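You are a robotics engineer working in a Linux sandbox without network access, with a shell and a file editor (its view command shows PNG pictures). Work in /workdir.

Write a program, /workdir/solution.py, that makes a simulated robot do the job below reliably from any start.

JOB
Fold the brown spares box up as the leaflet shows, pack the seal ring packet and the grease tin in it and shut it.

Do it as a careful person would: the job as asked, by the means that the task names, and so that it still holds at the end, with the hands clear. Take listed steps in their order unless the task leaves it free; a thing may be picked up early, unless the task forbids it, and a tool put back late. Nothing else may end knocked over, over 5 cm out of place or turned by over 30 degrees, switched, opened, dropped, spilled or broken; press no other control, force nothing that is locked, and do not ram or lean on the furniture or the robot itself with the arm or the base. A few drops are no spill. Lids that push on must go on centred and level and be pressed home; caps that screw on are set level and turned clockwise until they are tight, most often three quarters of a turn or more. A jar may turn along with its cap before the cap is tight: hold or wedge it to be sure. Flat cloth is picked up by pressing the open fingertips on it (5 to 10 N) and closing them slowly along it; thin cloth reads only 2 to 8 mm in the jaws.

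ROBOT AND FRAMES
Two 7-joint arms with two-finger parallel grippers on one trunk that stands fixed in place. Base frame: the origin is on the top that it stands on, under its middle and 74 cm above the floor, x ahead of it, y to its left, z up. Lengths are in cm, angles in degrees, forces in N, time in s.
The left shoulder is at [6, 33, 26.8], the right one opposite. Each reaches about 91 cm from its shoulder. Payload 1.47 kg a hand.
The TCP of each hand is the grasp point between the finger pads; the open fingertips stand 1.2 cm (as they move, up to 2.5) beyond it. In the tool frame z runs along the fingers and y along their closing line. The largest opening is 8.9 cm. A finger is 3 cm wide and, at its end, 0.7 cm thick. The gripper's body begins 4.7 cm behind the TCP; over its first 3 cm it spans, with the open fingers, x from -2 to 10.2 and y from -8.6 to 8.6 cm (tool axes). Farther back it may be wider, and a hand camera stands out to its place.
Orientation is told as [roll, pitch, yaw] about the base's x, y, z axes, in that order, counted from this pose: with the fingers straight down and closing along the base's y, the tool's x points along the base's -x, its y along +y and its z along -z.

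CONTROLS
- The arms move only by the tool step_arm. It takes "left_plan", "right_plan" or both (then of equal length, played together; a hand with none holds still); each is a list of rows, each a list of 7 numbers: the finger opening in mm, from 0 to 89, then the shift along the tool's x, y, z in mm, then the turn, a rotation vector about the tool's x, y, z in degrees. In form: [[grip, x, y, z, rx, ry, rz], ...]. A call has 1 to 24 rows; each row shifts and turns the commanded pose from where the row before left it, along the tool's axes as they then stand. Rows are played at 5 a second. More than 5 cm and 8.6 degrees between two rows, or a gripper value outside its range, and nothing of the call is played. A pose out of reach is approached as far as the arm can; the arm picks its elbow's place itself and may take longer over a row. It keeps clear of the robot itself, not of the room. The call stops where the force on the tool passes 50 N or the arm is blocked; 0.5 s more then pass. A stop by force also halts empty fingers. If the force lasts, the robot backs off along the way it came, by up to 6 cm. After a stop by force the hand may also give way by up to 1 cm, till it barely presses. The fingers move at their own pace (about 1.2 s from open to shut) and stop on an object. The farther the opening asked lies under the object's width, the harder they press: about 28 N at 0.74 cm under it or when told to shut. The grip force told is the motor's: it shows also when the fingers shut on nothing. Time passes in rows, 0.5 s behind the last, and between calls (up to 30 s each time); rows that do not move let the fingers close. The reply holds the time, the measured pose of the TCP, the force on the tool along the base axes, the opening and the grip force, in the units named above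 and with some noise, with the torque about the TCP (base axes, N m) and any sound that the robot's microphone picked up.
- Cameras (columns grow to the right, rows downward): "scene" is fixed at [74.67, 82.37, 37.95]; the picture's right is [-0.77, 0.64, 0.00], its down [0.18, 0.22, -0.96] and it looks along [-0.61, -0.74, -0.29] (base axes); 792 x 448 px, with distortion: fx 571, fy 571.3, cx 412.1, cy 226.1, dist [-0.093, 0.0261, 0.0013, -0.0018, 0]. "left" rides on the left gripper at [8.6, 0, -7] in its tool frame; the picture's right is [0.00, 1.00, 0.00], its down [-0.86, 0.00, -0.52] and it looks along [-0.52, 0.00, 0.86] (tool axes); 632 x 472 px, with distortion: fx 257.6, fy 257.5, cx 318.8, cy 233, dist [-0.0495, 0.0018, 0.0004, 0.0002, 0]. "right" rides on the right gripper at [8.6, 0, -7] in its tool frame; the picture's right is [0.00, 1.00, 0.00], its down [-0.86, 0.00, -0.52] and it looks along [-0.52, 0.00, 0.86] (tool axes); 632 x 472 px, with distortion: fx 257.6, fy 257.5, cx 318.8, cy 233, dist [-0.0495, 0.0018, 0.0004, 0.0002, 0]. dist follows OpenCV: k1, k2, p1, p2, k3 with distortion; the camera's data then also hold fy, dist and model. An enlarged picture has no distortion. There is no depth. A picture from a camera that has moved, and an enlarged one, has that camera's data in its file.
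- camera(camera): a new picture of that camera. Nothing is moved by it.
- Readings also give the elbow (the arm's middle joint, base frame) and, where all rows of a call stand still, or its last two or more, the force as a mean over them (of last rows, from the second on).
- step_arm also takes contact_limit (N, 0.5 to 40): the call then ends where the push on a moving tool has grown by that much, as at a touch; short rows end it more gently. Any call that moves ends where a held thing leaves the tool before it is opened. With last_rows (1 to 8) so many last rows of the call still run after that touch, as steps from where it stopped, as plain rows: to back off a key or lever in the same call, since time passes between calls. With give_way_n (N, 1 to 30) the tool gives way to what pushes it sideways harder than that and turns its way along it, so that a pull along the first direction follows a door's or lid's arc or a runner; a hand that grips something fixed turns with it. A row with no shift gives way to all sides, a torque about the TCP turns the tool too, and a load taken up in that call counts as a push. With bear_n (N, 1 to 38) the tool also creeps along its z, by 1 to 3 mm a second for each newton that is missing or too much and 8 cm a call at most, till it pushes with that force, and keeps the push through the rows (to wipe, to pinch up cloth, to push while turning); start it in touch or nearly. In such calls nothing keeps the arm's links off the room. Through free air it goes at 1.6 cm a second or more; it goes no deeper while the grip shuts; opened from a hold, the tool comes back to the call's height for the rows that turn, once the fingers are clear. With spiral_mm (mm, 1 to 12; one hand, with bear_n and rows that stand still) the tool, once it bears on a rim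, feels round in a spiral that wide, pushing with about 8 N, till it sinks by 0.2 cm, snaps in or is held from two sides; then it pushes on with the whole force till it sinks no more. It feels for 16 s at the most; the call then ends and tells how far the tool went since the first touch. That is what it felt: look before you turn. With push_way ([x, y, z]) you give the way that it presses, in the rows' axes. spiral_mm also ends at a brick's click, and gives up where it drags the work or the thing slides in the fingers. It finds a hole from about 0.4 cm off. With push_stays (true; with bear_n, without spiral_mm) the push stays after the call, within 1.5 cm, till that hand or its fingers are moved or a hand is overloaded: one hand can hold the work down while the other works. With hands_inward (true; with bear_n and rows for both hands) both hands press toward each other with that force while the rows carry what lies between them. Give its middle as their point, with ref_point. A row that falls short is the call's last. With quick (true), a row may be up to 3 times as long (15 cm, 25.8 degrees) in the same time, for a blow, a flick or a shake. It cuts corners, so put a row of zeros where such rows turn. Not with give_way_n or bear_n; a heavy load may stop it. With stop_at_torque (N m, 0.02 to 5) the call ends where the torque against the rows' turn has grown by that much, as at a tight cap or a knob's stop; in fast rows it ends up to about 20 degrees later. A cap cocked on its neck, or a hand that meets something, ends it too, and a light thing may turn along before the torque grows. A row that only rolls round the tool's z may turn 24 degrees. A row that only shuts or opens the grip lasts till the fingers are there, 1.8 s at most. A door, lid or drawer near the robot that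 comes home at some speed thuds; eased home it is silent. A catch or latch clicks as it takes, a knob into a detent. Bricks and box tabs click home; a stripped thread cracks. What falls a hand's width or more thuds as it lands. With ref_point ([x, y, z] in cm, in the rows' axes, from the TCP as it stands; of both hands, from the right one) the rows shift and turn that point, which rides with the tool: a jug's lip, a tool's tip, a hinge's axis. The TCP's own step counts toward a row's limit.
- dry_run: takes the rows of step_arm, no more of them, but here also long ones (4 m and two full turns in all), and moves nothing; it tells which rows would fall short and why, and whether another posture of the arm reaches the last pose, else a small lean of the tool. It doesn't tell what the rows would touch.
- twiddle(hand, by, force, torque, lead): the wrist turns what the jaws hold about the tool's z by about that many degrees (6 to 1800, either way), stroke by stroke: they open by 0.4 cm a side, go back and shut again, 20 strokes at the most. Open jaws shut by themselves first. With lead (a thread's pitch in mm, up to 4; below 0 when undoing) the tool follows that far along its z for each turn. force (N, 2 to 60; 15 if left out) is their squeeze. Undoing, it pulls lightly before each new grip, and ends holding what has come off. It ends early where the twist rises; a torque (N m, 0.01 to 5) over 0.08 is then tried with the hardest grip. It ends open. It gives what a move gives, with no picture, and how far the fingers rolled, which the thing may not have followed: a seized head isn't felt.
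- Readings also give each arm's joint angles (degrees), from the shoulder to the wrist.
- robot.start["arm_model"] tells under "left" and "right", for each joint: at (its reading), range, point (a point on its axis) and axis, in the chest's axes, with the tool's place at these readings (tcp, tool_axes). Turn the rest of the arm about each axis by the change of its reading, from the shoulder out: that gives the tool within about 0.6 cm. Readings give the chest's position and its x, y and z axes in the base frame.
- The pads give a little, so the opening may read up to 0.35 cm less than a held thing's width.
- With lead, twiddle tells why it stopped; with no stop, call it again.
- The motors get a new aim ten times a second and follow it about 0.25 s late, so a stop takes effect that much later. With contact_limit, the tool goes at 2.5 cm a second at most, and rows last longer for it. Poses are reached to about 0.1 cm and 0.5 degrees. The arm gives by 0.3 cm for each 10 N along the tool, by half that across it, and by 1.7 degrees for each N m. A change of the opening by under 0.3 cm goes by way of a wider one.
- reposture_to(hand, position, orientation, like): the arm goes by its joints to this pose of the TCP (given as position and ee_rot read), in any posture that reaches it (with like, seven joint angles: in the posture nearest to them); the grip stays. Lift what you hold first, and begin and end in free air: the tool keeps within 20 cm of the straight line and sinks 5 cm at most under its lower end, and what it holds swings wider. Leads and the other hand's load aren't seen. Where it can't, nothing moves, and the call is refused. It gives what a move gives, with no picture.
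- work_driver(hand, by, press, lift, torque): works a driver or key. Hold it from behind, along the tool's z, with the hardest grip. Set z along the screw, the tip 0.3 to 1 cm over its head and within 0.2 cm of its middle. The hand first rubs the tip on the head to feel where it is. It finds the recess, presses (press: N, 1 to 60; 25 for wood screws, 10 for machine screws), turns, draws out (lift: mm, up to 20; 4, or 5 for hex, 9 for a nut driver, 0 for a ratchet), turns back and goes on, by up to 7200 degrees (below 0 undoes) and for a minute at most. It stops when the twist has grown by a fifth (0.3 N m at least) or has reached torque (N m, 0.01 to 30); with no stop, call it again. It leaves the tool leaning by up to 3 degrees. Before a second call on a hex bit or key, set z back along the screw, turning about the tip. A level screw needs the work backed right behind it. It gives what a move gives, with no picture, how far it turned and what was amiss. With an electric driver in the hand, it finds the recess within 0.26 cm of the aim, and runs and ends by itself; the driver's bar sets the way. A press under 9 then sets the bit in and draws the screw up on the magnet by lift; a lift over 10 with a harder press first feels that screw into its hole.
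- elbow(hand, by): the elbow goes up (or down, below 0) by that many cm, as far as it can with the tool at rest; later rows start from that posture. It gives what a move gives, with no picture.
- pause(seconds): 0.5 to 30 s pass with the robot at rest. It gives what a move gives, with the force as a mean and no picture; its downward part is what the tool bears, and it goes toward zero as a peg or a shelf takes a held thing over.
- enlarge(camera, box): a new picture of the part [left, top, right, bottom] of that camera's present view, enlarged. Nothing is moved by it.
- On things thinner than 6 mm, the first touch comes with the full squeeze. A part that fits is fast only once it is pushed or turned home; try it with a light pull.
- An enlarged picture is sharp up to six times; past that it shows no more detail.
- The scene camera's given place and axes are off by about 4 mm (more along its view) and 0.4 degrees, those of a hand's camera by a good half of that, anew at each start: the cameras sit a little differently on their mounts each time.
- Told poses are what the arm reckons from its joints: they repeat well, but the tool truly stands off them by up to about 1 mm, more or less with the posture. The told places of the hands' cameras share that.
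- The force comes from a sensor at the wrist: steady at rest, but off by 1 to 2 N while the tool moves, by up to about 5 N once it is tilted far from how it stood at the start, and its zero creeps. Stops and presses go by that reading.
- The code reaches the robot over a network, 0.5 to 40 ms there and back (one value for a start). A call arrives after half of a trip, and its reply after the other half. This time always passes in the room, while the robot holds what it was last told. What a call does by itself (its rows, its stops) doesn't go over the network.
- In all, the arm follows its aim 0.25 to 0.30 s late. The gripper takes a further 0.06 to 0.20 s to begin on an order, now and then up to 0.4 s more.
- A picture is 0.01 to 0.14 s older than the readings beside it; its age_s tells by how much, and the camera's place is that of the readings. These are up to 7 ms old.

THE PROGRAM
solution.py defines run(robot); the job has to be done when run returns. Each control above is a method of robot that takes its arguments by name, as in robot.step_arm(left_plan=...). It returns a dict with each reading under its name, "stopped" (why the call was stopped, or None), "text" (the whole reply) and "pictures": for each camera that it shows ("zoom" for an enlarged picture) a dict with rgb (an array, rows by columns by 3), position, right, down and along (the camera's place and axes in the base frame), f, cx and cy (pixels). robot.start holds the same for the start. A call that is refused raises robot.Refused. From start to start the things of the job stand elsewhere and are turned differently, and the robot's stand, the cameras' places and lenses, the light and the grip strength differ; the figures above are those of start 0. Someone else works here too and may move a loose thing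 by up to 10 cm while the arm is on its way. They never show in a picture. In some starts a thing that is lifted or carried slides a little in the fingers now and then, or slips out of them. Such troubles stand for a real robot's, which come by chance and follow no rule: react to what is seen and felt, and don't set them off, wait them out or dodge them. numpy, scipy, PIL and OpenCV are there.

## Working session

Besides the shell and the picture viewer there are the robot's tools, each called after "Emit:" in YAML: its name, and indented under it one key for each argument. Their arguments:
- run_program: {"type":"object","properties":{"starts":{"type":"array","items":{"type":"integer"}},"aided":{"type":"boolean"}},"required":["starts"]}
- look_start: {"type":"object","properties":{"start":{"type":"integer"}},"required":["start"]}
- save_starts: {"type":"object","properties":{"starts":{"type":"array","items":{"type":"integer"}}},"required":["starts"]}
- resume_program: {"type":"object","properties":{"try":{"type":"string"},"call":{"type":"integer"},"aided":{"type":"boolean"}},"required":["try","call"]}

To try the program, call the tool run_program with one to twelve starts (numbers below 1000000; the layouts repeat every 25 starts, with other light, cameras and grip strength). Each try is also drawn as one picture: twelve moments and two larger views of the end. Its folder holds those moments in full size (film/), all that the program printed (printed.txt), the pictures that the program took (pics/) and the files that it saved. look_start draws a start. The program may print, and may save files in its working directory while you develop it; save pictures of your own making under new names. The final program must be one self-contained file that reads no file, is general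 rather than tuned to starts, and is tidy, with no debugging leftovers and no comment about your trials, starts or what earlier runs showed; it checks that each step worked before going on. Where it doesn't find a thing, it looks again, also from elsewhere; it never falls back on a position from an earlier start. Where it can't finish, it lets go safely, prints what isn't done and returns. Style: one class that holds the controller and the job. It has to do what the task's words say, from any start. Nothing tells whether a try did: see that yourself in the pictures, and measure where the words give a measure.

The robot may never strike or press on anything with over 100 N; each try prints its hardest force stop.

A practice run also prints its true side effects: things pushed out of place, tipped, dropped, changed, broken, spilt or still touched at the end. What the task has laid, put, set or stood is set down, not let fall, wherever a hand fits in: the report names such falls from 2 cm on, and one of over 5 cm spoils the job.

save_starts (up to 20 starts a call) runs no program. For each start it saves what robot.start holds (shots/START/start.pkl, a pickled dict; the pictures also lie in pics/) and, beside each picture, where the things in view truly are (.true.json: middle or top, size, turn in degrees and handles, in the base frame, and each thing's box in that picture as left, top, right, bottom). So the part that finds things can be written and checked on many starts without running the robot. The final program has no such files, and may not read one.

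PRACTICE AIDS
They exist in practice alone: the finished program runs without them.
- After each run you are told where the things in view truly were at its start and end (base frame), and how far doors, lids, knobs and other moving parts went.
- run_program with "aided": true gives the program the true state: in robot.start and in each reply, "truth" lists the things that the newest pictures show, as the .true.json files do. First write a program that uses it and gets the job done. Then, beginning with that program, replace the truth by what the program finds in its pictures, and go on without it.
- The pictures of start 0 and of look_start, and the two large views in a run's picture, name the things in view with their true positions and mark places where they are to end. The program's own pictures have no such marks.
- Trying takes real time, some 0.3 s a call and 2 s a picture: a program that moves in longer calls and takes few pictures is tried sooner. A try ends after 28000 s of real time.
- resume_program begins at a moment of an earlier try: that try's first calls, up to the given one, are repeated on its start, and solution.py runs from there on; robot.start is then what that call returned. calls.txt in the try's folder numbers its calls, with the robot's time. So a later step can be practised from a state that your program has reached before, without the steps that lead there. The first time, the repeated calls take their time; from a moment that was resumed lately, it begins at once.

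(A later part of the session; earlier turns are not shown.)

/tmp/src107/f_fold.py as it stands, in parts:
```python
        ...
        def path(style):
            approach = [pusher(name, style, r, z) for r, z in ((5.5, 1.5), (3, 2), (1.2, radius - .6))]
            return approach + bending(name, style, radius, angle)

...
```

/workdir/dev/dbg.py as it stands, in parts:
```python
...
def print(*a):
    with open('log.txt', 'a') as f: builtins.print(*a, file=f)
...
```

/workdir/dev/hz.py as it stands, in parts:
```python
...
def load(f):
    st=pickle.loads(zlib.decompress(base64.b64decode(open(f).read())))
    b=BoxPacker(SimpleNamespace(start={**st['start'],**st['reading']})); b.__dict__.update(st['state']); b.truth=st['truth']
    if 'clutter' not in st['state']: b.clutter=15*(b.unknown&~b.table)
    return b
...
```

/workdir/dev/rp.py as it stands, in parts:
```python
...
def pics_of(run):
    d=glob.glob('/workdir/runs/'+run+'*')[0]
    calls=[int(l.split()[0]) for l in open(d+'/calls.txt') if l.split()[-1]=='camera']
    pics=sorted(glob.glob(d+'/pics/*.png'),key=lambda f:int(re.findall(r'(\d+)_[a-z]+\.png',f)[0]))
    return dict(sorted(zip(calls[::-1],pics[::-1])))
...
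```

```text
Trying to pack the seal ring packet: it is nowhere to be seen.
Trying to pack the seal ring packet: it is nowhere to be seen.
Trying to pack the seal ring packet: it is nowhere to be seen.
Trying to pack the seal ring packet: it is nowhere to be seen.
Stopped: could not pack the seal ring packet. Not done: pack the seal ring packet; pack the grease tin; shut the lid

start 223: the program ran to its end; ended at 1152 s after 662 calls; force stops 0; side effects: none; picture: runs/108_start223/film.png
truly, at the start (base frame, cm): brown spares box middle [24.1, 10.0, 0.2], turned 1.0 degrees; seal ring packet middle [11.0, -23.3, 0.9], turned -178.0 degrees; brown spares box inside top [24.1, 10.2, 0.3], turned 1.0 degrees; grease tin middle [8.5, -10.2, 0.9], turned 38.0 degrees; brown spares box right back ear middle [35.6, 22.5, 0.2], turned to 0.0 degrees (shut 90.0, open 0.0); brown spares box right side middle [35.9, 10.3, 0.2], turned to 0.0 degrees (shut 90.0, open 0.0); brown spares box right front ear middle [36.1, -2.0, 0.2], turned to -0.0 degrees (shut 90.0, open 0.0); brown spares box inner wall middle [24.5, -8.2, 0.2], turned to -0.0 degrees (shut 90.0, open 0.0); brown spares box right lid wing middle [34.4, 34.7, 0.2], turned to 0.0 degrees (shut 90.0, open 0.0); brown spares box back wall middle [23.8, 22.4, 0.2], turned to -0.0 degrees (shut 90.0, open 0.0); brown spares box wall top middle [24.4, -5.3, 0.2], turned to -0.0 degrees (shut 90.0, open 0.0); brown spares box front wall middle [24.3, -2.3, 0.2], turned to -0.0 degrees (shut 90.0, open 0.0); brown spares box lid middle [23.6, 34.2, 0.2], turned to 0.0 degrees (shut 90.0, open 0.0); brown spares box left back ear middle [12.0, 22.0, 0.2], turned to 0.0 degrees (shut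 90.0, open 0.0); brown spares box left side middle [12.3, 9.8, 0.2], turned to 0.0 degrees (shut 90.0, open 0.0); brown spares box left front ear middle [12.5, -2.5, 0.2], turned to -0.0 degrees (shut 90.0, open 0.0)
truly, at the end (base frame, cm): brown spares box inside top [26.2, -3.1, 0.3], turned 0.0 degrees; brown spares box wall top middle [26.3, -12.6, 5.5], turned to 81.3 degrees (shut 90.0, open 0.0); brown spares box lid middle [26.2, -2.6, 5.4], turned to 92.3 degrees (shut 90.0, open 0.0); brown spares box lid flap middle [26.3, -11.8, 3.2], turned to 87.6 degrees (shut 90.0, open 0.0); brown spares box inner wall middle [26.3, -12.3, 2.9], turned to 97.8 degrees (shut 90.0, open 0.0); brown spares box front wall middle [26.3, -13.0, 2.8], turned to 89.5 degrees (shut 90.0, open 0.0); brown spares box left lid wing middle [17.7, -3.0, 3.3], turned to 93.8 degrees (shut 90.0, open 0.0); brown spares box left side middle [17.1, -3.3, 2.8], turned to 89.6 degrees (shut 90.0, open 0.0); brown spares box right lid wing middle [34.9, -2.9, 3.3], turned to 89.6 degrees (shut 90.0, open 0.0); brown spares box right side middle [35.4, -3.2, 2.8], turned to 89.6 degrees (shut 90.0, open 0.0); brown spares box back wall middle [26.2, 6.5, 2.8], turned to 88.0 degrees (shut 90.0, open 0.0)
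truly, parts that move: brown spares box right back ear turns from 90 (shut) to 0 (open) degrees: 0 at the start, -19.8 to 165.3 on the way, 92.9 at the end; brown spares box right side turns from 90 (shut) to 0 (open) degrees: 0 at the start, 0 to 143.4 on the way, 89.6 at the end; brown spares box right front ear turns from 90 (shut) to 0 (open) degrees: -0 at the start, -19.8 to 152.6 on the way, 89.6 at the end; brown spares box inner wall turns from 90 (shut) to 0 (open) degrees: -0 at the start, -0 to 108.7 on the way, 97.8 at the end; brown spares box right lid wing turns from 90 (shut) to 0 (open) degrees: 0 at the start, 0 to 161.8 on the way, 89.6 at the end; brown spares box back wall turns from 90 (shut) to 0 (open) degrees: -0 at the start, -0.3 to 90.6 on the way, 88 at the end; brown spares box wall top turns from 90 (shut) to 0 (open) degrees: -0 at the start, -0 to 97.2 on the way, 81.3 at the end; brown spares box front wall turns from 90 (shut) to 0 (open) degrees: -0 at the start, -0 to 90.5 on the way, 89.5 at the end
The box is folded, packed and shut.

start 225: the program ran to its end; ended at 1083 s after 631 calls; force stops 0; side effects: none; picture: runs/108_start225/film.png
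truly, at the start (base frame, cm): brown spares box middle [18.3, 13.9, 0.2], turned 12.0 degrees; seal ring packet middle [23.2, -24.3, 0.9], turned -33.0 degrees; brown spares box inside top [18.3, 14.1, 0.3], turned 12.0 degrees; grease tin middle [13.3, -19.0, 0.9], turned -20.0 degrees; brown spares box right side middle [29.9, 16.4, 0.2], turned to 0.0 degrees (shut 90.0, open 0.0); brown spares box right back ear middle [27.3, 28.4, 0.2], turned to 0.0 degrees (shut 90.0, open 0.0); brown spares box right front ear middle [32.4, 4.4, 0.2], turned to -0.0 degrees (shut 90.0, open 0.0); brown spares box right lid wing middle [23.7, 40.1, 0.2], turned to 0.0 degrees (shut 90.0, open 0.0); brown spares box inner wall middle [22.2, -3.9, 0.2], turned to -0.0 degrees (shut 90.0, open 0.0); brown spares box wall top middle [21.5, -1.1, 0.2], turned to -0.0 degrees (shut 90.0, open 0.0); brown spares box back wall middle [15.7, 25.9, 0.2], turned to -0.0 degrees (shut 90.0, open 0.0); brown spares box front wall middle [20.9, 1.8, 0.2], turned to -0.0 degrees (shut 90.0, open 0.0); brown spares box lid middle [13.2, 37.5, 0.2], turned to 0.0 degrees (shut 90.0, open 0.0)
truly, at the end (base frame, cm): brown spares box inside top [25.6, -2.9, 0.3], turned -2.0 degrees; brown spares box wall top middle [25.2, -12.4, 5.5], turned to 83.2 degrees (shut 90.0, open 0.0); brown spares box lid middle [25.6, -2.3, 5.1], turned to 94.2 degrees (shut 90.0, open 0.0); brown spares box left lid wing middle [17.1, -2.3, 3.0], turned to 94.4 degrees (shut 90.0, open 0.0); brown spares box left side middle [16.4, -2.7, 2.8], turned to 89.6 degrees (shut 90.0, open 0.0); brown spares box inner wall middle [25.3, -12.0, 2.9], turned to 96.0 degrees (shut 90.0, open 0.0); brown spares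 box front wall middle [25.2, -12.7, 2.8], turned to 89.5 degrees (shut 90.0, open 0.0); brown spares box lid flap middle [25.3, -11.5, 2.6], turned to 85.6 degrees (shut 90.0, open 0.0); brown spares box back wall middle [25.9, 6.7, 2.8], turned to 87.8 degrees (shut 90.0, open 0.0); brown spares box right lid wing middle [34.3, -2.9, 3.0], turned to 89.8 degrees (shut 90.0, open 0.0); brown spares box right side middle [34.7, -3.3, 2.8], turned to 89.6 degrees (shut 90.0, open 0.0)
truly, parts that move: brown spares box right side turns from 90 (shut) to 0 (open) degrees: 0 at the start, 0 to 144.5 on the way, 89.6 at the end; brown spares box right back ear turns from 90 (shut) to 0 (open) degrees: 0 at the start, -22.8 to 158.3 on the way, 90.1 at the end; brown spares box right front ear turns from 90 (shut) to 0 (open) degrees: -0 at the start, -22.8 to 150.9 on the way, 89.6 at the end; brown spares box right lid wing turns from 90 (shut) to 0 (open) degrees: 0 at the start, 0 to 161.3 on the way, 89.8 at the end; brown spares box inner wall turns from 90 (shut) to 0 (open) degrees: -0 at the start, -0 to 109.3 on the way, 96 at the end; brown spares box wall top turns from 90 (shut) to 0 (open) degrees: -0 at the start, -0.2 to 97.1 on the way, 83.2 at the end; brown spares box back wall turns from 90 (shut) to 0 (open) degrees: -0 at the start, -0.2 to 90.6 on the way, 87.8 at the end; brown spares box front wall turns from 90 (shut) to 0 (open) degrees: -0 at the start, -0 to 90.6 on the way, 89.5 at the end
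The box is folded, packed and shut.

start 226: the program ran to its end; ended at 1219 s after 722 calls; force stops 0; side effects: none; picture: runs/108_start226/film.png
truly, at the start (base frame, cm): brown spares box middle [18.6, 12.5, 0.2], turned -19.0 degrees; seal ring packet middle [23.1, -23.0, 0.9], turned -156.0 degrees; brown spares box inside top [18.6, 12.6, 0.3], turned -19.0 degrees; brown spares box right side middle [29.7, 8.5, 0.2], turned to 0.0 degrees (shut 90.0, open 0.0); brown spares box right back ear middle [33.8, 20.1, 0.2], turned to 0.0 degrees (shut 90.0, open 0.0); brown spares box right front ear middle [25.6, -3.0, 0.2], turned to -0.0 degrees (shut 90.0, open 0.0); brown spares box back wall middle [22.7, 24.1, 0.2], turned to -0.0 degrees (shut 90.0, open 0.0); brown spares box right lid wing middle [36.9, 32.0, 0.2], turned to 0.0 degrees (shut 90.0, open 0.0); brown spares box front wall middle [14.5, 0.8, 0.2], turned to -0.0 degrees (shut 90.0, open 0.0); brown spares box wall top middle [13.5, -2.0, 0.2], turned to -0.0 degrees (shut 90.0, open 0.0); brown spares box inner wall middle [12.5, -4.8, 0.2], turned to -0.0 degrees (shut 90.0, open 0.0); brown spares box lid middle [26.6, 35.2, 0.2], turned to 0.0 degrees (shut 90.0, open 0.0); brown spares box left side middle [7.4, 16.4, 0.2], turned to 0.0 degrees (shut 90.0, open 0.0); brown spares box left back ear middle [11.5, 27.9, 0.2], turned to 0.0 degrees (shut 90.0, open 0.0)
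truly, at the end (base frame, cm): brown spares box inside top [24.9, -3.6, 0.3], turned -3.0 degrees; brown spares box wall top middle [24.4, -13.1, 5.5], turned to 81.1 degrees (shut 90.0, open 0.0); brown spares box lid middle [24.9, -3.1, 5.4], turned to 92.5 degrees (shut 90.0, open 0.0); brown spares box lid flap middle [24.4, -12.3, 3.1], turned to 87.3 degrees (shut 90.0, open 0.0); brown spares box inner wall middle [24.4, -12.7, 2.9], turned to 98.0 degrees (shut 90.0, open 0.0); brown spares box front wall middle [24.4, -13.4, 2.8], turned to 89.5 degrees (shut 90.0, open 0.0); brown spares box right lid wing middle [33.6, -3.8, 3.3], turned to 89.9 degrees (shut 90.0, open 0.0); brown spares box right side middle [34.0, -4.2, 2.8], turned to 89.5 degrees (shut 90.0, open 0.0); brown spares box left lid wing middle [16.3, -3.0, 3.3], turned to 93.5 degrees (shut 90.0, open 0.0); brown spares box left side middle [15.7, -3.3, 2.8], turned to 89.6 degrees (shut 90.0, open 0.0); brown spares box back wall middle [25.4, 6.0, 2.8], turned to 87.7 degrees (shut 90.0, open 0.0)
truly, parts that move: brown spares box right side turns from 90 (shut) to 0 (open) degrees: 0 at the start, 0 to 145.6 on the way, 89.5 at the end; brown spares box right back ear turns from 90 (shut) to 0 (open) degrees: 0 at the start, -25.9 to 161.2 on the way, 90.6 at the end; brown spares box right front ear turns from 90 (shut) to 0 (open) degrees: -0 at the start, -26 to 148.9 on the way, 89.6 at the end; brown spares box back wall turns from 90 (shut) to 0 (open) degrees: -0 at the start, -2 to 90.5 on the way, 87.7 at the end; brown spares box right lid wing turns from 90 (shut) to 0 (open) degrees: 0 at the start, 0 to 161.7 on the way, 89.9 at the end; brown spares box front wall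 turns from 90 (shut) to 0 (open) degrees: -0 at the start, -0 to 90.5 on the way, 89.5 at the end; brown spares box wall top turns from 90 (shut) to 0 (open) degrees: -0 at the start, -0.1 to 97.4 on the way, 81.1 at the end; brown spares box inner wall turns from 90 (shut) to 0 (open) degrees: -0 at the start, -0 to 108.5 on the way, 98 at the end
The box is folded, packed and shut.

start 227: the program ran to its end; ended at 1154 s after 675 calls; force stops 0; side effects: none; picture: runs/108_start227/film.png
truly, at the start (base frame, cm): brown spares box middle [18.3, 0.0, 0.2], turned -6.0 degrees; seal ring packet middle [27.5, -30.2, 0.9], turned -175.0 degrees; brown spares box inside top [18.4, 0.2, 0.3], turned -6.0 degrees; grease tin middle [17.6, -32.4, 0.9], turned 154.0 degrees; brown spares box right side middle [30.1, -1.3, 0.2], turned to 0.0 degrees (shut 90.0, open 0.0); brown spares box right back ear middle [31.4, 10.9, 0.2], turned to 0.0 degrees (shut 90.0, open 0.0); brown spares box right front ear middle [28.7, -13.5, 0.2], turned to -0.0 degrees (shut 90.0, open 0.0); brown spares box right lid wing middle [31.8, 23.1, 0.2], turned to 0.0 degrees (shut 90.0, open 0.0); brown spares box back wall middle [19.7, 12.3, 0.2], turned to -0.0 degrees (shut 90.0, open 0.0); brown spares box front wall middle [17.0, -12.2, 0.2], turned to -0.0 degrees (shut 90.0, open 0.0); brown spares box wall top middle [16.6, -15.2, 0.2], turned to -0.0 degrees (shut 90.0, open 0.0); brown spares box inner wall middle [16.3, -18.1, 0.2], turned to -0.0 degrees (shut 90.0, open 0.0); brown spares box lid middle [21.0, 24.0, 0.2], turned to 0.0 degrees (shut 90.0, open 0.0); black polishing bar middle [18.0, -107.0, 3.0], turned 84.0 degrees; white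 polishing bar middle [24.0, -107.0, 3.0], turned 93.0 degrees; red polishing bar middle [12.0, -107.0, 3.0], turned 96.0 degrees
truly, at the end (base frame, cm): brown spares box middle [25.7, -6.4, 0.2], turned -8.0 degrees; brown spares box inside top [25.7, -6.2, 0.3], turned -8.0 degrees; brown spares box wall top middle [24.3, -15.7, 5.5], turned to 81.3 degrees (shut 90.0, open 0.0); brown spares box lid middle [25.8, -5.8, 5.1], turned to 93.5 degrees (shut 90.0, open 0.0); brown spares box inner wall middle [24.4, -15.3, 2.9], turned to 97.8 degrees (shut 90.0, open 0.0); brown spares box front wall middle [24.3, -16.0, 2.8], turned to 89.5 degrees (shut 90.0, open 0.0); brown spares box lid flap middle [24.4, -14.9, 2.6], turned to 86.4 degrees (shut 90.0, open 0.0); brown spares box left lid wing middle [17.1, -4.8, 3.0], turned to 89.7 degrees (shut 90.0, open 0.0); brown spares box left side middle [16.6, -5.1, 2.8], turned to 89.8 degrees (shut 90.0, open 0.0); brown spares box right front ear middle [30.5, -16.5, 2.8], turned to 89.6 degrees (shut 90.0, open 0.0); brown spares box back wall middle [27.1, 3.2, 2.8], turned to 88.5 degrees (shut 90.0, open 0.0); brown spares box right lid wing middle [34.2, -7.3, 3.0], turned to 94.8 degrees (shut 90.0, open 0.0); brown spares box right side middle [34.7, -7.7, 2.8], turned to 89.9 degrees (shut 90.0, open 0.0)
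truly, parts that move: brown spares box right side turns from 90 (shut) to 0 (open) degrees: 0 at the start, 0 to 143.6 on the way, 89.9 at the end; brown spares box right back ear turns from 90 (shut) to 0 (open) degrees: 0 at the start, -20.3 to 165.7 on the way, 94.7 at the end; brown spares box right front ear turns from 90 (shut) to 0 (open) degrees: -0 at the start, -20.4 to 151.4 on the way, 89.6 at the end; brown spares box right lid wing turns from 90 (shut) to 0 (open) degrees: 0 at the start, 0 to 161 on the way, 94.8 at the end; brown spares box back wall turns from 90 (shut) to 0 (open) degrees: -0 at the start, -2.3 to 90.7 on the way, 88.5 at the end; brown spares box front wall turns from 90 (shut) to 0 (open) degrees: -0 at the start, -0 to 90.5 on the way, 89.5 at the end; brown spares box wall top turns from 90 (shut) to 0 (open) degrees: -0 at the start, -0 to 97.1 on the way, 81.3 at the end; brown spares box inner wall turns from 90 (shut) to 0 (open) degrees: -0 at the start, -0 to 108.7 on the way, 97.8 at the end
The box is folded, packed and shut.

start 229: the program ran to its end; ended at 1155 s after 668 calls; force stops 0; side effects: none; picture: runs/108_start229/film.png
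truly, at the start (base frame, cm): brown spares box middle [19.2, 9.2, 0.2], turned -2.0 degrees; seal ring packet middle [29.8, -21.8, 0.9], turned -98.0 degrees; brown spares box inside top [19.2, 9.4, 0.3], turned -2.0 degrees; grease tin middle [4.2, -14.0, 0.9], turned 108.0 degrees; brown spares box right side middle [31.0, 8.8, 0.2], turned to 0.0 degrees (shut 90.0, open 0.0); brown spares box right back ear middle [31.3, 21.1, 0.2], turned to 0.0 degrees (shut 90.0, open 0.0); brown spares box back wall middle [19.5, 21.5, 0.2], turned to -0.0 degrees (shut 90.0, open 0.0); brown spares box right front ear middle [30.6, -3.4, 0.2], turned to -0.0 degrees (shut 90.0, open 0.0); brown spares box right lid wing middle [30.7, 33.3, 0.2], turned to 0.0 degrees (shut 90.0, open 0.0); brown spares box lid middle [19.9, 33.3, 0.2], turned to 0.0 degrees (shut 90.0, open 0.0); brown spares box front wall middle [18.8, -3.1, 0.2], turned to -0.0 degrees (shut 90.0, open 0.0); brown spares box wall top middle [18.7, -6.1, 0.2], turned to -0.0 degrees (shut 90.0, open 0.0); brown spares box left side middle [7.3, 9.5, 0.2], turned to 0.0 degrees (shut 90.0, open 0.0); brown spares box left back ear middle [7.7, 21.8, 0.2], turned to 0.0 degrees (shut 90.0, open 0.0); brown spares box inner wall middle [18.6, -9.1, 0.2], turned to -0.0 degrees (shut 90.0, open 0.0)
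truly, at the end (base frame, cm): brown spares box inside top [25.7, -6.1, 0.3], turned -2.0 degrees; brown spares box wall top middle [25.3, -15.6, 5.5], turned to 81.2 degrees (shut 90.0, open 0.0); brown spares box lid middle [25.7, -5.6, 5.3], turned to 93.3 degrees (shut 90.0, open 0.0); brown spares box right lid wing middle [34.4, -6.2, 3.2], turned to 89.5 degrees (shut 90.0, open 0.0); brown spares box right side middle [34.8, -6.6, 2.8], turned to 89.7 degrees (shut 90.0, open 0.0); brown spares box inner wall middle [25.3, -15.2, 2.9], turned to 97.9 degrees (shut 90.0, open 0.0); brown spares box lid flap middle [25.3, -14.8, 2.9], turned to 86.5 degrees (shut 90.0, open 0.0); brown spares box front wall middle [25.3, -15.9, 2.8], turned to 89.5 degrees (shut 90.0, open 0.0); brown spares box back wall middle [26.1, 3.5, 2.8], turned to 87.8 degrees (shut 90.0, open 0.0); brown spares box left lid wing middle [17.1, -5.5, 3.2], turned to 94.4 degrees (shut 90.0, open 0.0); brown spares box left side middle [16.5, -5.9, 2.8], turned to 89.6 degrees (shut 90.0, open 0.0)
truly, parts that move: brown spares box right side turns from 90 (shut) to 0 (open) degrees: 0 at the start, 0 to 145.2 on the way, 89.7 at the end; brown spares box right back ear turns from 90 (shut) to 0 (open) degrees: 0 at the start, -24.8 to 162 on the way, 90.4 at the end; brown spares box back wall turns from 90 (shut) to 0 (open) degrees: -0 at the start, -0.2 to 90.6 on the way, 87.8 at the end; brown spares box right front ear turns from 90 (shut) to 0 (open) degrees: -0 at the start, -24.8 to 151.4 on the way, 89.6 at the end; brown spares box right lid wing turns from 90 (shut) to 0 (open) degrees: 0 at the start, 0 to 160 on the way, 89.5 at the end; brown spares box lid turns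 from 90 (shut) to 0 (open) degrees: 0 at the start, -2.7 to 93.3 on the way, 93.3 at the end; brown spares box front wall turns from 90 (shut) to 0 (open) degrees: -0 at the start, -0 to 90.6 on the way, 89.5 at the end; brown spares box wall top turns from 90 (shut) to 0 (open) degrees: -0 at the start, -0 to 97.1 on the way, 81.2 at the end
The box is folded, packed and shut.

start 231: the program ran to its end; ended at 1161 s after 668 calls; force stops 0; side effects: none; picture: runs/108_start231/film.png
truly, at the start (base frame, cm): brown spares box middle [23.1, 5.9, 0.2], turned 38.0 degrees; seal ring packet middle [24.6, -33.9, 0.9], turned -33.0 degrees; brown spares box inside top [23.0, 6.1, 0.3], turned 38.0 degrees; grease tin middle [16.7, -20.0, 0.9], turned -178.0 degrees; brown spares box right front ear middle [39.9, 3.5, 0.2], turned to -0.0 degrees (shut 90.0, open 0.0); brown spares box right side middle [32.5, 13.2, 0.2], turned to 0.0 degrees (shut 90.0, open 0.0); brown spares box front wall middle [30.6, -3.8, 0.2], turned to -0.0 degrees (shut 90.0, open 0.0); brown spares box wall top middle [32.5, -6.2, 0.2], turned to -0.0 degrees (shut 90.0, open 0.0); brown spares box inner wall middle [34.3, -8.5, 0.2], turned to -0.0 degrees (shut 90.0, open 0.0); brown spares box right back ear middle [25.0, 22.8, 0.2], turned to 0.0 degrees (shut 90.0, open 0.0); brown spares box back wall middle [15.6, 15.7, 0.2], turned to -0.0 degrees (shut 90.0, open 0.0); brown spares box left front ear middle [21.3, -11.0, 0.2], turned to -0.0 degrees (shut 90.0, open 0.0); brown spares box left side middle [13.8, -1.3, 0.2], turned to 0.0 degrees (shut 90.0, open 0.0)
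truly, at the end (base frame, cm): brown spares box middle [25.5, -6.5, 0.2], turned -7.0 degrees; brown spares box inside top [25.6, -6.3, 0.3], turned -7.0 degrees; brown spares box wall top middle [24.4, -15.7, 5.5], turned to 81.1 degrees (shut 90.0, open 0.0); brown spares box lid middle [25.6, -5.8, 5.2], turned to 93.3 degrees (shut 90.0, open 0.0); brown spares box inner wall middle [24.4, -15.4, 2.9], turned to 98.1 degrees (shut 90.0, open 0.0); brown spares box lid flap middle [24.5, -14.9, 2.8], turned to 86.6 degrees (shut 90.0, open 0.0); brown spares box front wall middle [24.3, -16.1, 2.8], turned to 89.5 degrees (shut 90.0, open 0.0); brown spares box left lid wing middle [17.1, -5.0, 3.1], turned to 94.5 degrees (shut 90.0, open 0.0); brown spares box left side middle [16.4, -5.3, 2.8], turned to 89.7 degrees (shut 90.0, open 0.0); brown spares box right front ear middle [30.5, -16.5, 2.8], turned to 89.6 degrees (shut 90.0, open 0.0); brown spares box back wall middle [26.8, 3.2, 2.8], turned to 88.2 degrees (shut 90.0, open 0.0); brown spares box right lid wing middle [34.2, -7.2, 3.1], turned to 90.0 degrees (shut 90.0, open 0.0); brown spares box right side middle [34.6, -7.6, 2.8], turned to 89.8 degrees (shut 90.0, open 0.0)
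truly, parts that move: brown spares box right front ear turns from 90 (shut) to 0 (open) degrees: -0 at the start, -28.8 to 152 on the way, 89.6 at the end; brown spares box right side turns from 90 (shut) to 0 (open) degrees: 0 at the start, 0 to 147.1 on the way, 89.8 at the end; brown spares box front wall turns from 90 (shut) to 0 (open) degrees: -0 at the start, -0 to 90.5 on the way, 89.5 at the end; brown spares box wall top turns from 90 (shut) to 0 (open) degrees: -0 at the start, -0 to 96.7 on the way, 81.1 at the end; brown spares box inner wall turns from 90 (shut) to 0 (open) degrees: -0 at the start, -0 to 108.8 on the way, 98.1 at the end; brown spares box right back ear turns from 90 (shut) to 0 (open) degrees: 0 at the start, -28.8 to 165.9 on the way, 93.6 at the end; brown spares box back wall turns from 90 (shut) to 0 (open) degrees: -0 at the start, -2.3 to 90.6 on the way, 88.2 at the end; brown spares box left front ear turns from 90 (shut) to 0 (open) degrees: -0 at the start, -27.9 to 150.1 on the way, 89.6 at the end
Trying to fold the far back ear: the card jams.
The box is folded, packed and shut.

start 235: the program ran to its end; ended at 1139 s after 647 calls; force stops 0; side effects: none; picture: runs/108_start235/film.png
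truly, at the start (base frame, cm): brown spares box middle [23.7, 7.5, 0.2], turned 1.0 degrees; seal ring packet middle [24.5, -26.1, 0.9], turned 120.0 degrees; brown spares box inside top [23.7, 7.7, 0.3], turned 1.0 degrees; brown spares box right side middle [35.6, 7.7, 0.2], turned to 0.0 degrees (shut 90.0, open 0.0); brown spares box right front ear middle [35.7, -4.6, 0.2], turned to -0.0 degrees (shut 90.0, open 0.0); brown spares box right back ear middle [35.4, 19.9, 0.2], turned to 0.0 degrees (shut 90.0, open 0.0); brown spares box inner wall middle [24.0, -10.7, 0.2], turned to -0.0 degrees (shut 90.0, open 0.0); brown spares box front wall middle [23.9, -4.8, 0.2], turned to -0.0 degrees (shut 90.0, open 0.0); brown spares box wall top middle [23.9, -7.8, 0.2], turned to -0.0 degrees (shut 90.0, open 0.0); brown spares box back wall middle [23.6, 19.8, 0.2], turned to -0.0 degrees (shut 90.0, open 0.0); brown spares box right lid wing middle [34.2, 32.1, 0.2], turned to 0.0 degrees (shut 90.0, open 0.0)
truly, at the end (base frame, cm): brown spares box inside top [24.7, -6.0, 0.3], turned -18.0 degrees; brown spares box wall top middle [21.7, -15.0, 5.5], turned to 81.7 degrees (shut 90.0, open 0.0); brown spares box lid middle [24.8, -5.5, 5.2], turned to 93.4 degrees (shut 90.0, open 0.0); brown spares box left lid wing middle [16.6, -3.1, 3.1], turned to 94.6 degrees (shut 90.0, open 0.0); brown spares box left side middle [15.9, -3.3, 2.8], turned to 89.7 degrees (shut 90.0, open 0.0); brown spares box inner wall middle [21.8, -14.7, 2.9], turned to 97.4 degrees (shut 90.0, open 0.0); brown spares box front wall middle [21.6, -15.4, 2.8], turned to 89.5 degrees (shut 90.0, open 0.0); brown spares box lid flap middle [21.9, -14.3, 2.7], turned to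 86.5 degrees (shut 90.0, open 0.0); brown spares box back wall middle [27.7, 3.1, 2.8], turned to 88.3 degrees (shut 90.0, open 0.0); brown spares box right lid wing middle [33.0, -8.5, 3.1], turned to 89.9 degrees (shut 90.0, open 0.0); brown spares box right side middle [33.3, -9.0, 2.8], turned to 89.8 degrees (shut 90.0, open 0.0); leaflet middle [-19.6, 9.8, 13.3], turned 91.0 degrees
truly, parts that move: brown spares box right side turns from 90 (shut) to 0 (open) degrees: 0 at the start, 0 to 144.2 on the way, 89.8 at the end; brown spares box right front ear turns from 90 (shut) to 0 (open) degrees: -0 at the start, -22.1 to 147.1 on the way, 89.6 at the end; brown spares box right back ear turns from 90 (shut) to 0 (open) degrees: 0 at the start, -22.1 to 169.1 on the way, 94.5 at the end; brown spares box inner wall turns from 90 (shut) to 0 (open) degrees: -0 at the start, -0 to 107.2 on the way, 97.4 at the end; brown spares box front wall turns from 90 (shut) to 0 (open) degrees: -0 at the start, -0 to 90.5 on the way, 89.5 at the end; brown spares box wall top turns from 90 (shut) to 0 (open) degrees: -0 at the start, -0 to 96.4 on the way, 81.7 at the end; brown spares box back wall turns from 90 (shut) to 0 (open) degrees: -0 at the start, -0.3 to 90.7 on the way, 88.3 at the end; brown spares box right lid wing turns from 90 (shut) to 0 (open) degrees: 0 at the start, 0 to 161.3 on the way, 89.9 at the end
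The box is folded, packed and shut.

start 237: the program ran to its end; ended at 1123 s after 644 calls; force stops 0; side effects: none; picture: runs/108_start237/film.png
truly, at the start (base frame, cm): brown spares box middle [17.0, 12.5, 0.2], turned 12.0 degrees; seal ring packet middle [23.8, -17.8, 0.9], turned -8.0 degrees; brown spares box inside top [17.0, 12.7, 0.3], turned 12.0 degrees; grease tin middle [14.2, -21.4, 0.9], turned -93.0 degrees; brown spares box right side middle [28.6, 14.9, 0.2], turned to 0.0 degrees (shut 90.0, open 0.0); brown spares box right front ear middle [31.1, 2.9, 0.2], turned to -0.0 degrees (shut 90.0, open 0.0); brown spares box right back ear middle [26.1, 26.9, 0.2], turned to 0.0 degrees (shut 90.0, open 0.0); brown spares box inner wall middle [20.8, -5.4, 0.2], turned to -0.0 degrees (shut 90.0, open 0.0); brown spares box wall top middle [20.2, -2.5, 0.2], turned to -0.0 degrees (shut 90.0, open 0.0); brown spares box front wall middle [19.6, 0.4, 0.2], turned to -0.0 degrees (shut 90.0, open 0.0); brown spares box back wall middle [14.5, 24.6, 0.2], turned to -0.0 degrees (shut 90.0, open 0.0); brown spares box right lid wing middle [22.6, 38.7, 0.2], turned to 0.0 degrees (shut 90.0, open 0.0); brown spares box lid middle [12.1, 36.1, 0.2], turned to 0.0 degrees (shut 90.0, open 0.0)
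truly, at the end (base frame, cm): brown spares box inside top [24.7, -5.9, 0.3], turned -12.0 degrees; brown spares box wall top middle [22.7, -15.2, 5.5], turned to 81.0 degrees (shut 90.0, open 0.0); brown spares box lid middle [24.8, -5.4, 5.4], turned to 92.6 degrees (shut 90.0, open 0.0); brown spares box lid flap middle [22.9, -14.4, 3.0], turned to 87.2 degrees (shut 90.0, open 0.0); brown spares box inner wall middle [22.8, -14.9, 2.9], turned to 98.1 degrees (shut 90.0, open 0.0); brown spares box front wall middle [22.7, -15.6, 2.8], turned to 89.5 degrees (shut 90.0, open 0.0); brown spares box right lid wing middle [33.3, -7.6, 3.3], turned to 90.0 degrees (shut 90.0, open 0.0); brown spares box right side middle [33.6, -8.0, 2.8], turned to 89.6 degrees (shut 90.0, open 0.0); brown spares box left lid wing middle [16.4, -4.0, 3.3], turned to 94.0 degrees (shut 90.0, open 0.0); brown spares box left side middle [15.7, -4.2, 2.8], turned to 89.5 degrees (shut 90.0, open 0.0); brown spares box back wall middle [26.7, 3.5, 2.8], turned to 88.0 degrees (shut 90.0, open 0.0)
truly, parts that move: brown spares box right side turns from 90 (shut) to 0 (open) degrees: 0 at the start, 0 to 146.7 on the way, 89.6 at the end; brown spares box right front ear turns from 90 (shut) to 0 (open) degrees: -0 at the start, -27.9 to 155.5 on the way, 89.6 at the end; brown spares box right back ear turns from 90 (shut) to 0 (open) degrees: 0 at the start, -27.9 to 165.7 on the way, 92.4 at the end; brown spares box inner wall turns from 90 (shut) to 0 (open) degrees: -0 at the start, -0 to 109.1 on the way, 98.1 at the end; brown spares box wall top turns from 90 (shut) to 0 (open) degrees: -0 at the start, -0 to 97.3 on the way, 81 at the end; brown spares box front wall turns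 from 90 (shut) to 0 (open) degrees: -0 at the start, -0 to 90.6 on the way, 89.5 at the end; brown spares box back wall turns from 90 (shut) to 0 (open) degrees: -0 at the start, -0.3 to 90.6 on the way, 88 at the end; brown spares box right lid wing turns from 90 (shut) to 0 (open) degrees: 0 at the start, 0 to 160.2 on the way, 90 at the end
The box is folded, packed and shut.

start 241: the program ran to its end; ended at 1241 s after 700 calls; force stops 0; side effects: none; picture: runs/108_start241/film.png
truly, at the start (base frame, cm): brown spares box middle [20.1, -8.2, 0.2], turned 175.0 degrees; seal ring packet middle [7.4, 17.1, 0.9], turned 114.0 degrees; brown spares box inside top [20.1, -8.3, 0.3], turned 175.0 degrees; grease tin middle [33.3, 19.6, 0.9], turned 16.0 degrees; leaflet middle [50.0, -9.5, 13.3], turned -89.0 degrees; marker pen middle [45.0, 34.0, 0.9], turned -70.0 degrees; brown spares box left side middle [31.9, -9.2, 0.2], turned to 0.0 degrees (shut 90.0, open 0.0); brown spares box left back ear middle [30.8, -21.4, 0.2], turned to 0.0 degrees (shut 90.0, open 0.0); brown spares box left front ear middle [32.9, 3.0, 0.2], turned to -0.0 degrees (shut 90.0, open 0.0); brown spares box back wall middle [19.0, -20.4, 0.2], turned to -0.0 degrees (shut 90.0, open 0.0); brown spares box front wall middle [21.1, 4.1, 0.2], turned to -0.0 degrees (shut 90.0, open 0.0); brown spares box wall top middle [21.4, 7.1, 0.2], turned to -0.0 degrees (shut 90.0, open 0.0); brown spares box left lid wing middle [28.8, -33.5, 0.2], turned to 0.0 degrees (shut 90.0, open 0.0); brown spares box inner wall middle [21.6, 10.0, 0.2], turned to -0.0 degrees (shut 90.0, open 0.0); brown spares box right side middle [8.3, -7.2, 0.2], turned to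 0.0 degrees (shut 90.0, open 0.0); brown spares box lid middle [18.0, -32.2, 0.2], turned to 0.0 degrees (shut 90.0, open 0.0)
truly, at the end (base frame, cm): brown spares box inside top [24.3, 5.6, 0.3], turned -179.0 degrees; brown spares box wall top middle [24.1, 15.1, 5.5], turned to 81.1 degrees (shut 90.0, open 0.0); brown spares box lid middle [24.3, 5.2, 5.1], turned to 93.6 degrees (shut 90.0, open 0.0); brown spares box right lid wing middle [15.8, 5.3, 3.0], turned to 94.0 degrees (shut 90.0, open 0.0); brown spares box right side middle [15.1, 5.6, 2.8], turned to 89.7 degrees (shut 90.0, open 0.0); brown spares box inner wall middle [24.1, 14.8, 2.9], turned to 98.0 degrees (shut 90.0, open 0.0); brown spares box front wall middle [24.1, 15.5, 2.8], turned to 89.5 degrees (shut 90.0, open 0.0); brown spares box lid flap middle [24.1, 14.3, 2.6], turned to 86.4 degrees (shut 90.0, open 0.0); brown spares box back wall middle [24.5, -3.9, 2.8], turned to 88.5 degrees (shut 90.0, open 0.0); brown spares box left lid wing middle [33.0, 5.6, 3.0], turned to 89.6 degrees (shut 90.0, open 0.0); brown spares box left side middle [33.5, 6.0, 2.8], turned to 89.7 degrees (shut 90.0, open 0.0); leaflet middle [50.0, -9.5, 13.3], turned -89.0 degrees
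truly, parts that move: brown spares box left side turns from 90 (shut) to 0 (open) degrees: 0 at the start, 0 to 146.8 on the way, 89.7 at the end; brown spares box left back ear turns from 90 (shut) to 0 (open) degrees: 0 at the start, -27.9 to 167.8 on the way, 92.3 at the end; brown spares box left front ear turns from 90 (shut) to 0 (open) degrees: -0 at the start, -27.9 to 154.8 on the way, 89.6 at the end; brown spares box back wall turns from 90 (shut) to 0 (open) degrees: -0 at the start, -1.9 to 90.6 on the way, 88.5 at the end; brown spares box front wall turns from 90 (shut) to 0 (open) degrees: -0 at the start, -0 to 90.6 on the way, 89.5 at the end; brown spares box wall top turns from 90 (shut) to 0 (open) degrees: -0 at the start, -0 to 97.1 on the way, 81.1 at the end; brown spares box left lid wing turns from 90 (shut) to 0 (open) degrees: 0 at the start, 0 to 162.7 on the way, 89.6 at the end; brown spares box inner wall turns from 90 (shut) to 0 (open) degrees: -0 at the start, -0 to 109.1 on the way, 98 at the end
The box is folded, packed and shut.
```

```bash
cd /workdir; for f in search sight_items spot_items follow_items; do awk "/    def $f\\(/{p=1;print;next} p&&/^    def /{exit} p" solution.py; done; grep -n "^def \|    def " src/b*.py src/e_vis.py | cut -c1-120; sed -n 13,40p dev/rp.py | cut -c1-200
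```

```text
    def search(self, name):
        """Looks along the table till the item is found. In the end, a part that shows at the robot's feet will do."""
        views = []
        for x, y, pitch in (24, 18, 25), (24, 40, 20), (20, 50, 30), (27, 22, -10):
            if self.items[name] is None:
                self.engage([[Way(None, [self.local(tool(np.array([x, side, 30]), yaw, (pitch, 0), 89))])
                              for yaw in (0, 180)] for side in (y, -y)])
                views += [self.picture(hand) for hand in HANDS]
                self.find_items(views[-2:])
        if self.items[name] is None:
            self.items[name] = self.find_item(views, name, self.off_posts(GRID) < 7, .35)
        if self.items[name] is None:
            raise RuntimeError('it is nowhere to be seen')

    # ---- Moving the box ----

src/b_arm.py:2:def distance_field(height):
src/b_arm.py:9:def free_around(field, points):
src/b_arm.py:13:def arm_model(start, hand):
src/b_arm.py:27:def link_frames(arm, postures):
src/b_arm.py:38:def tool_of(arm, frames):
src/b_arm.py:43:def solve(arm, p, R, postures, rounds):
src/b_arm.py:60:def arm_balls(arm, postures, opening):
src/b_arm.py:67:def clearance(arm, postures, opening, field, others):
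src/b_arm.py:81:def elbow_up(arm, postures):
src/b_arm.py:87:def distinct(groups, postures, merit, most):
src/e_vis.py:3:    def setback(self):
src/e_vis.py:11:    def shift_leaflet(self, by):
src/e_vis.py:13:        def beside(side, yaw, lean, out):
src/e_vis.py:17:        def carried(pose, share):
src/e_vis.py:34:    def out_of_the_way(self):
src/e_vis.py:43:    def make_way(self):
src/e_vis.py:51:    def picture(self, hand):
src/e_vis.py:81:    def robot_discs(self, view):
src/e_vis.py:91:    def without_leaflet(self, view):
src/e_vis.py:101:    def follow_leaflet(self, views):
src/e_vis.py:113:    def look(self, yaws=(0, 180), places=(-7, 22), height=29, pitch=15):
src/e_vis.py:120:    def box_solids(self, place, angles):
src/e_vis.py:125:    def fit_box(self, views, creases):
src/e_vis.py:133:        def state(values):
src/e_vis.py:136:        def score(values):
src/e_vis.py:146:    def share_of(self, views, kind):
src/e_vis.py:152:    def survey(self):
src/e_vis.py:163:        def score(values):
src/e_vis.py:192:    def inspect(self, creases):
src/e_vis.py:206:    def find_item(self, views, name, within=True, least=.6):
src/e_vis.py:216:    def find_items(self, views):
src/e_vis.py:233:    def undisturbed(self, step, tolerance):
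        s.pics=pics_of(run); s.queue=list(s.pics)[::2]
    def views(s,c):
        out=[]
        for k,h in enumerate(HANDS):
            sh=vis.load(s.pics[c+k]); s.robot=SimpleNamespace(camera=lambda camera:{'pictures':{h:sh}}); out.append(s.picture(h)); out[-1].rgb=sh['rgb']
        return out
    def look(s,*a,**k): return s.views(s.queue.pop(0))
    def body(s,hand,posture=None,radii=BERTHS): return BoxPacker.body(s,hand,posture,radii)[:5]
    def high(s,c): return all(json.load(open(s.pics[c+k][:-4]+'.json'))['position'][2]>36 for k in (0,1))
if __name__=='__main__':
    for run in sys.argv[2:]:
        b=Rp(run); b.survey(); print(run,'place',b.place,'leaflet',b.leaflet,'table',GRID[b.table].min(0),GRID[b.table].max(0),b.items,b.setback())
        for c in b.queue:
            if c>int(sys.argv[1]): break
            if b.high(c):
                b.follow_leaflet(b.views(c)); print(c,b.leaflet,b.setback())
            else: print(c,'  hands',*[shot_pose(glob.glob('/workdir/runs/'+run+'*')[0].split('/')[-1],c+k)[1].p for k in (0,1)])
```

```bash
cd /workdir && cat > /tmp/t10.py <<'E'
import sys,time,json; sys.path.insert(0,'/workdir/dev')
from rp import *
from PIL import Image, ImageDraw
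P=pics_of('108_start222'); ks=list(P); print(len(ks),ks[:40],ks[-60:])
sel=[]
for k in ks:
    j=json.load(open(P[k][:-4]+'.json')); d=np.array([32.6,-21.2,1.8])-j['position']; z=d@j['along']
    u,v=j['cx']+j['f']*(d@j['right'])/z,j['cy']+j['f']*(d@j['down'])/z
    if z>0 and 40<u<590 and 40<v<430: sel.append((k,u,v))
print([s[0] for s in sel])
pick=[sel[i] for i in np.linspace(0,len(sel)-1,18).astype(int)]
sheet=Image.new('RGB',(6*280,3*280))
for i,(k,u,v) in enumerate(pick):
    im=Image.open(P[k]).crop((u-70,v-70,u+70,v+70)).resize((280,280)); ImageDraw.Draw(im).text((4,4),str(k),fill=(255,0,0)); sheet.paste(im,(i%6*280,i//6*280))
sheet.save('/tmp/p222.png')
E
python3 /tmp/t10.py
```

```text
216 [7, 8, 16, 17, 23, 24, 26, 27, 35, 36, 39, 40, 45, 46, 49, 50, 53, 54, 57, 58, 61, 62, 65, 66, 69, 70, 76, 77, 79, 80, 89, 90, 92, 93, 114, 115, 122, 123, 125, 126] [630, 631, 634, 635, 640, 641, 644, 645, 648, 649, 652, 653, 656, 657, 660, 661, 664, 665, 668, 669, 672, 673, 676, 677, 680, 681, 684, 685, 688, 689, 692, 693, 696, 697, 700, 701, 704, 705, 708, 709, 712, 713, 716, 717, 720, 721, 724, 725, 728, 729, 732, 733, 736, 737, 742, 743, 746, 747, 750, 751]
[7, 8, 16, 17, 36, 40, 46, 50, 54, 58, 62, 66, 70, 76, 79, 115, 122, 142, 149, 170, 200, 208, 209, 212, 228, 256, 283, 292, 313, 319, 320, 322, 323, 364, 371, 374, 396, 409, 415, 416, 418, 452, 453, 483, 512, 538, 565, 583, 587, 590, 591, 595, 599, 603, 607, 623, 627, 630, 631, 635, 641, 645, 649, 665, 669, 672, 673, 677, 681, 685, 688, 689, 692, 705, 709, 713, 717, 721, 725, 729, 747, 751]
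```

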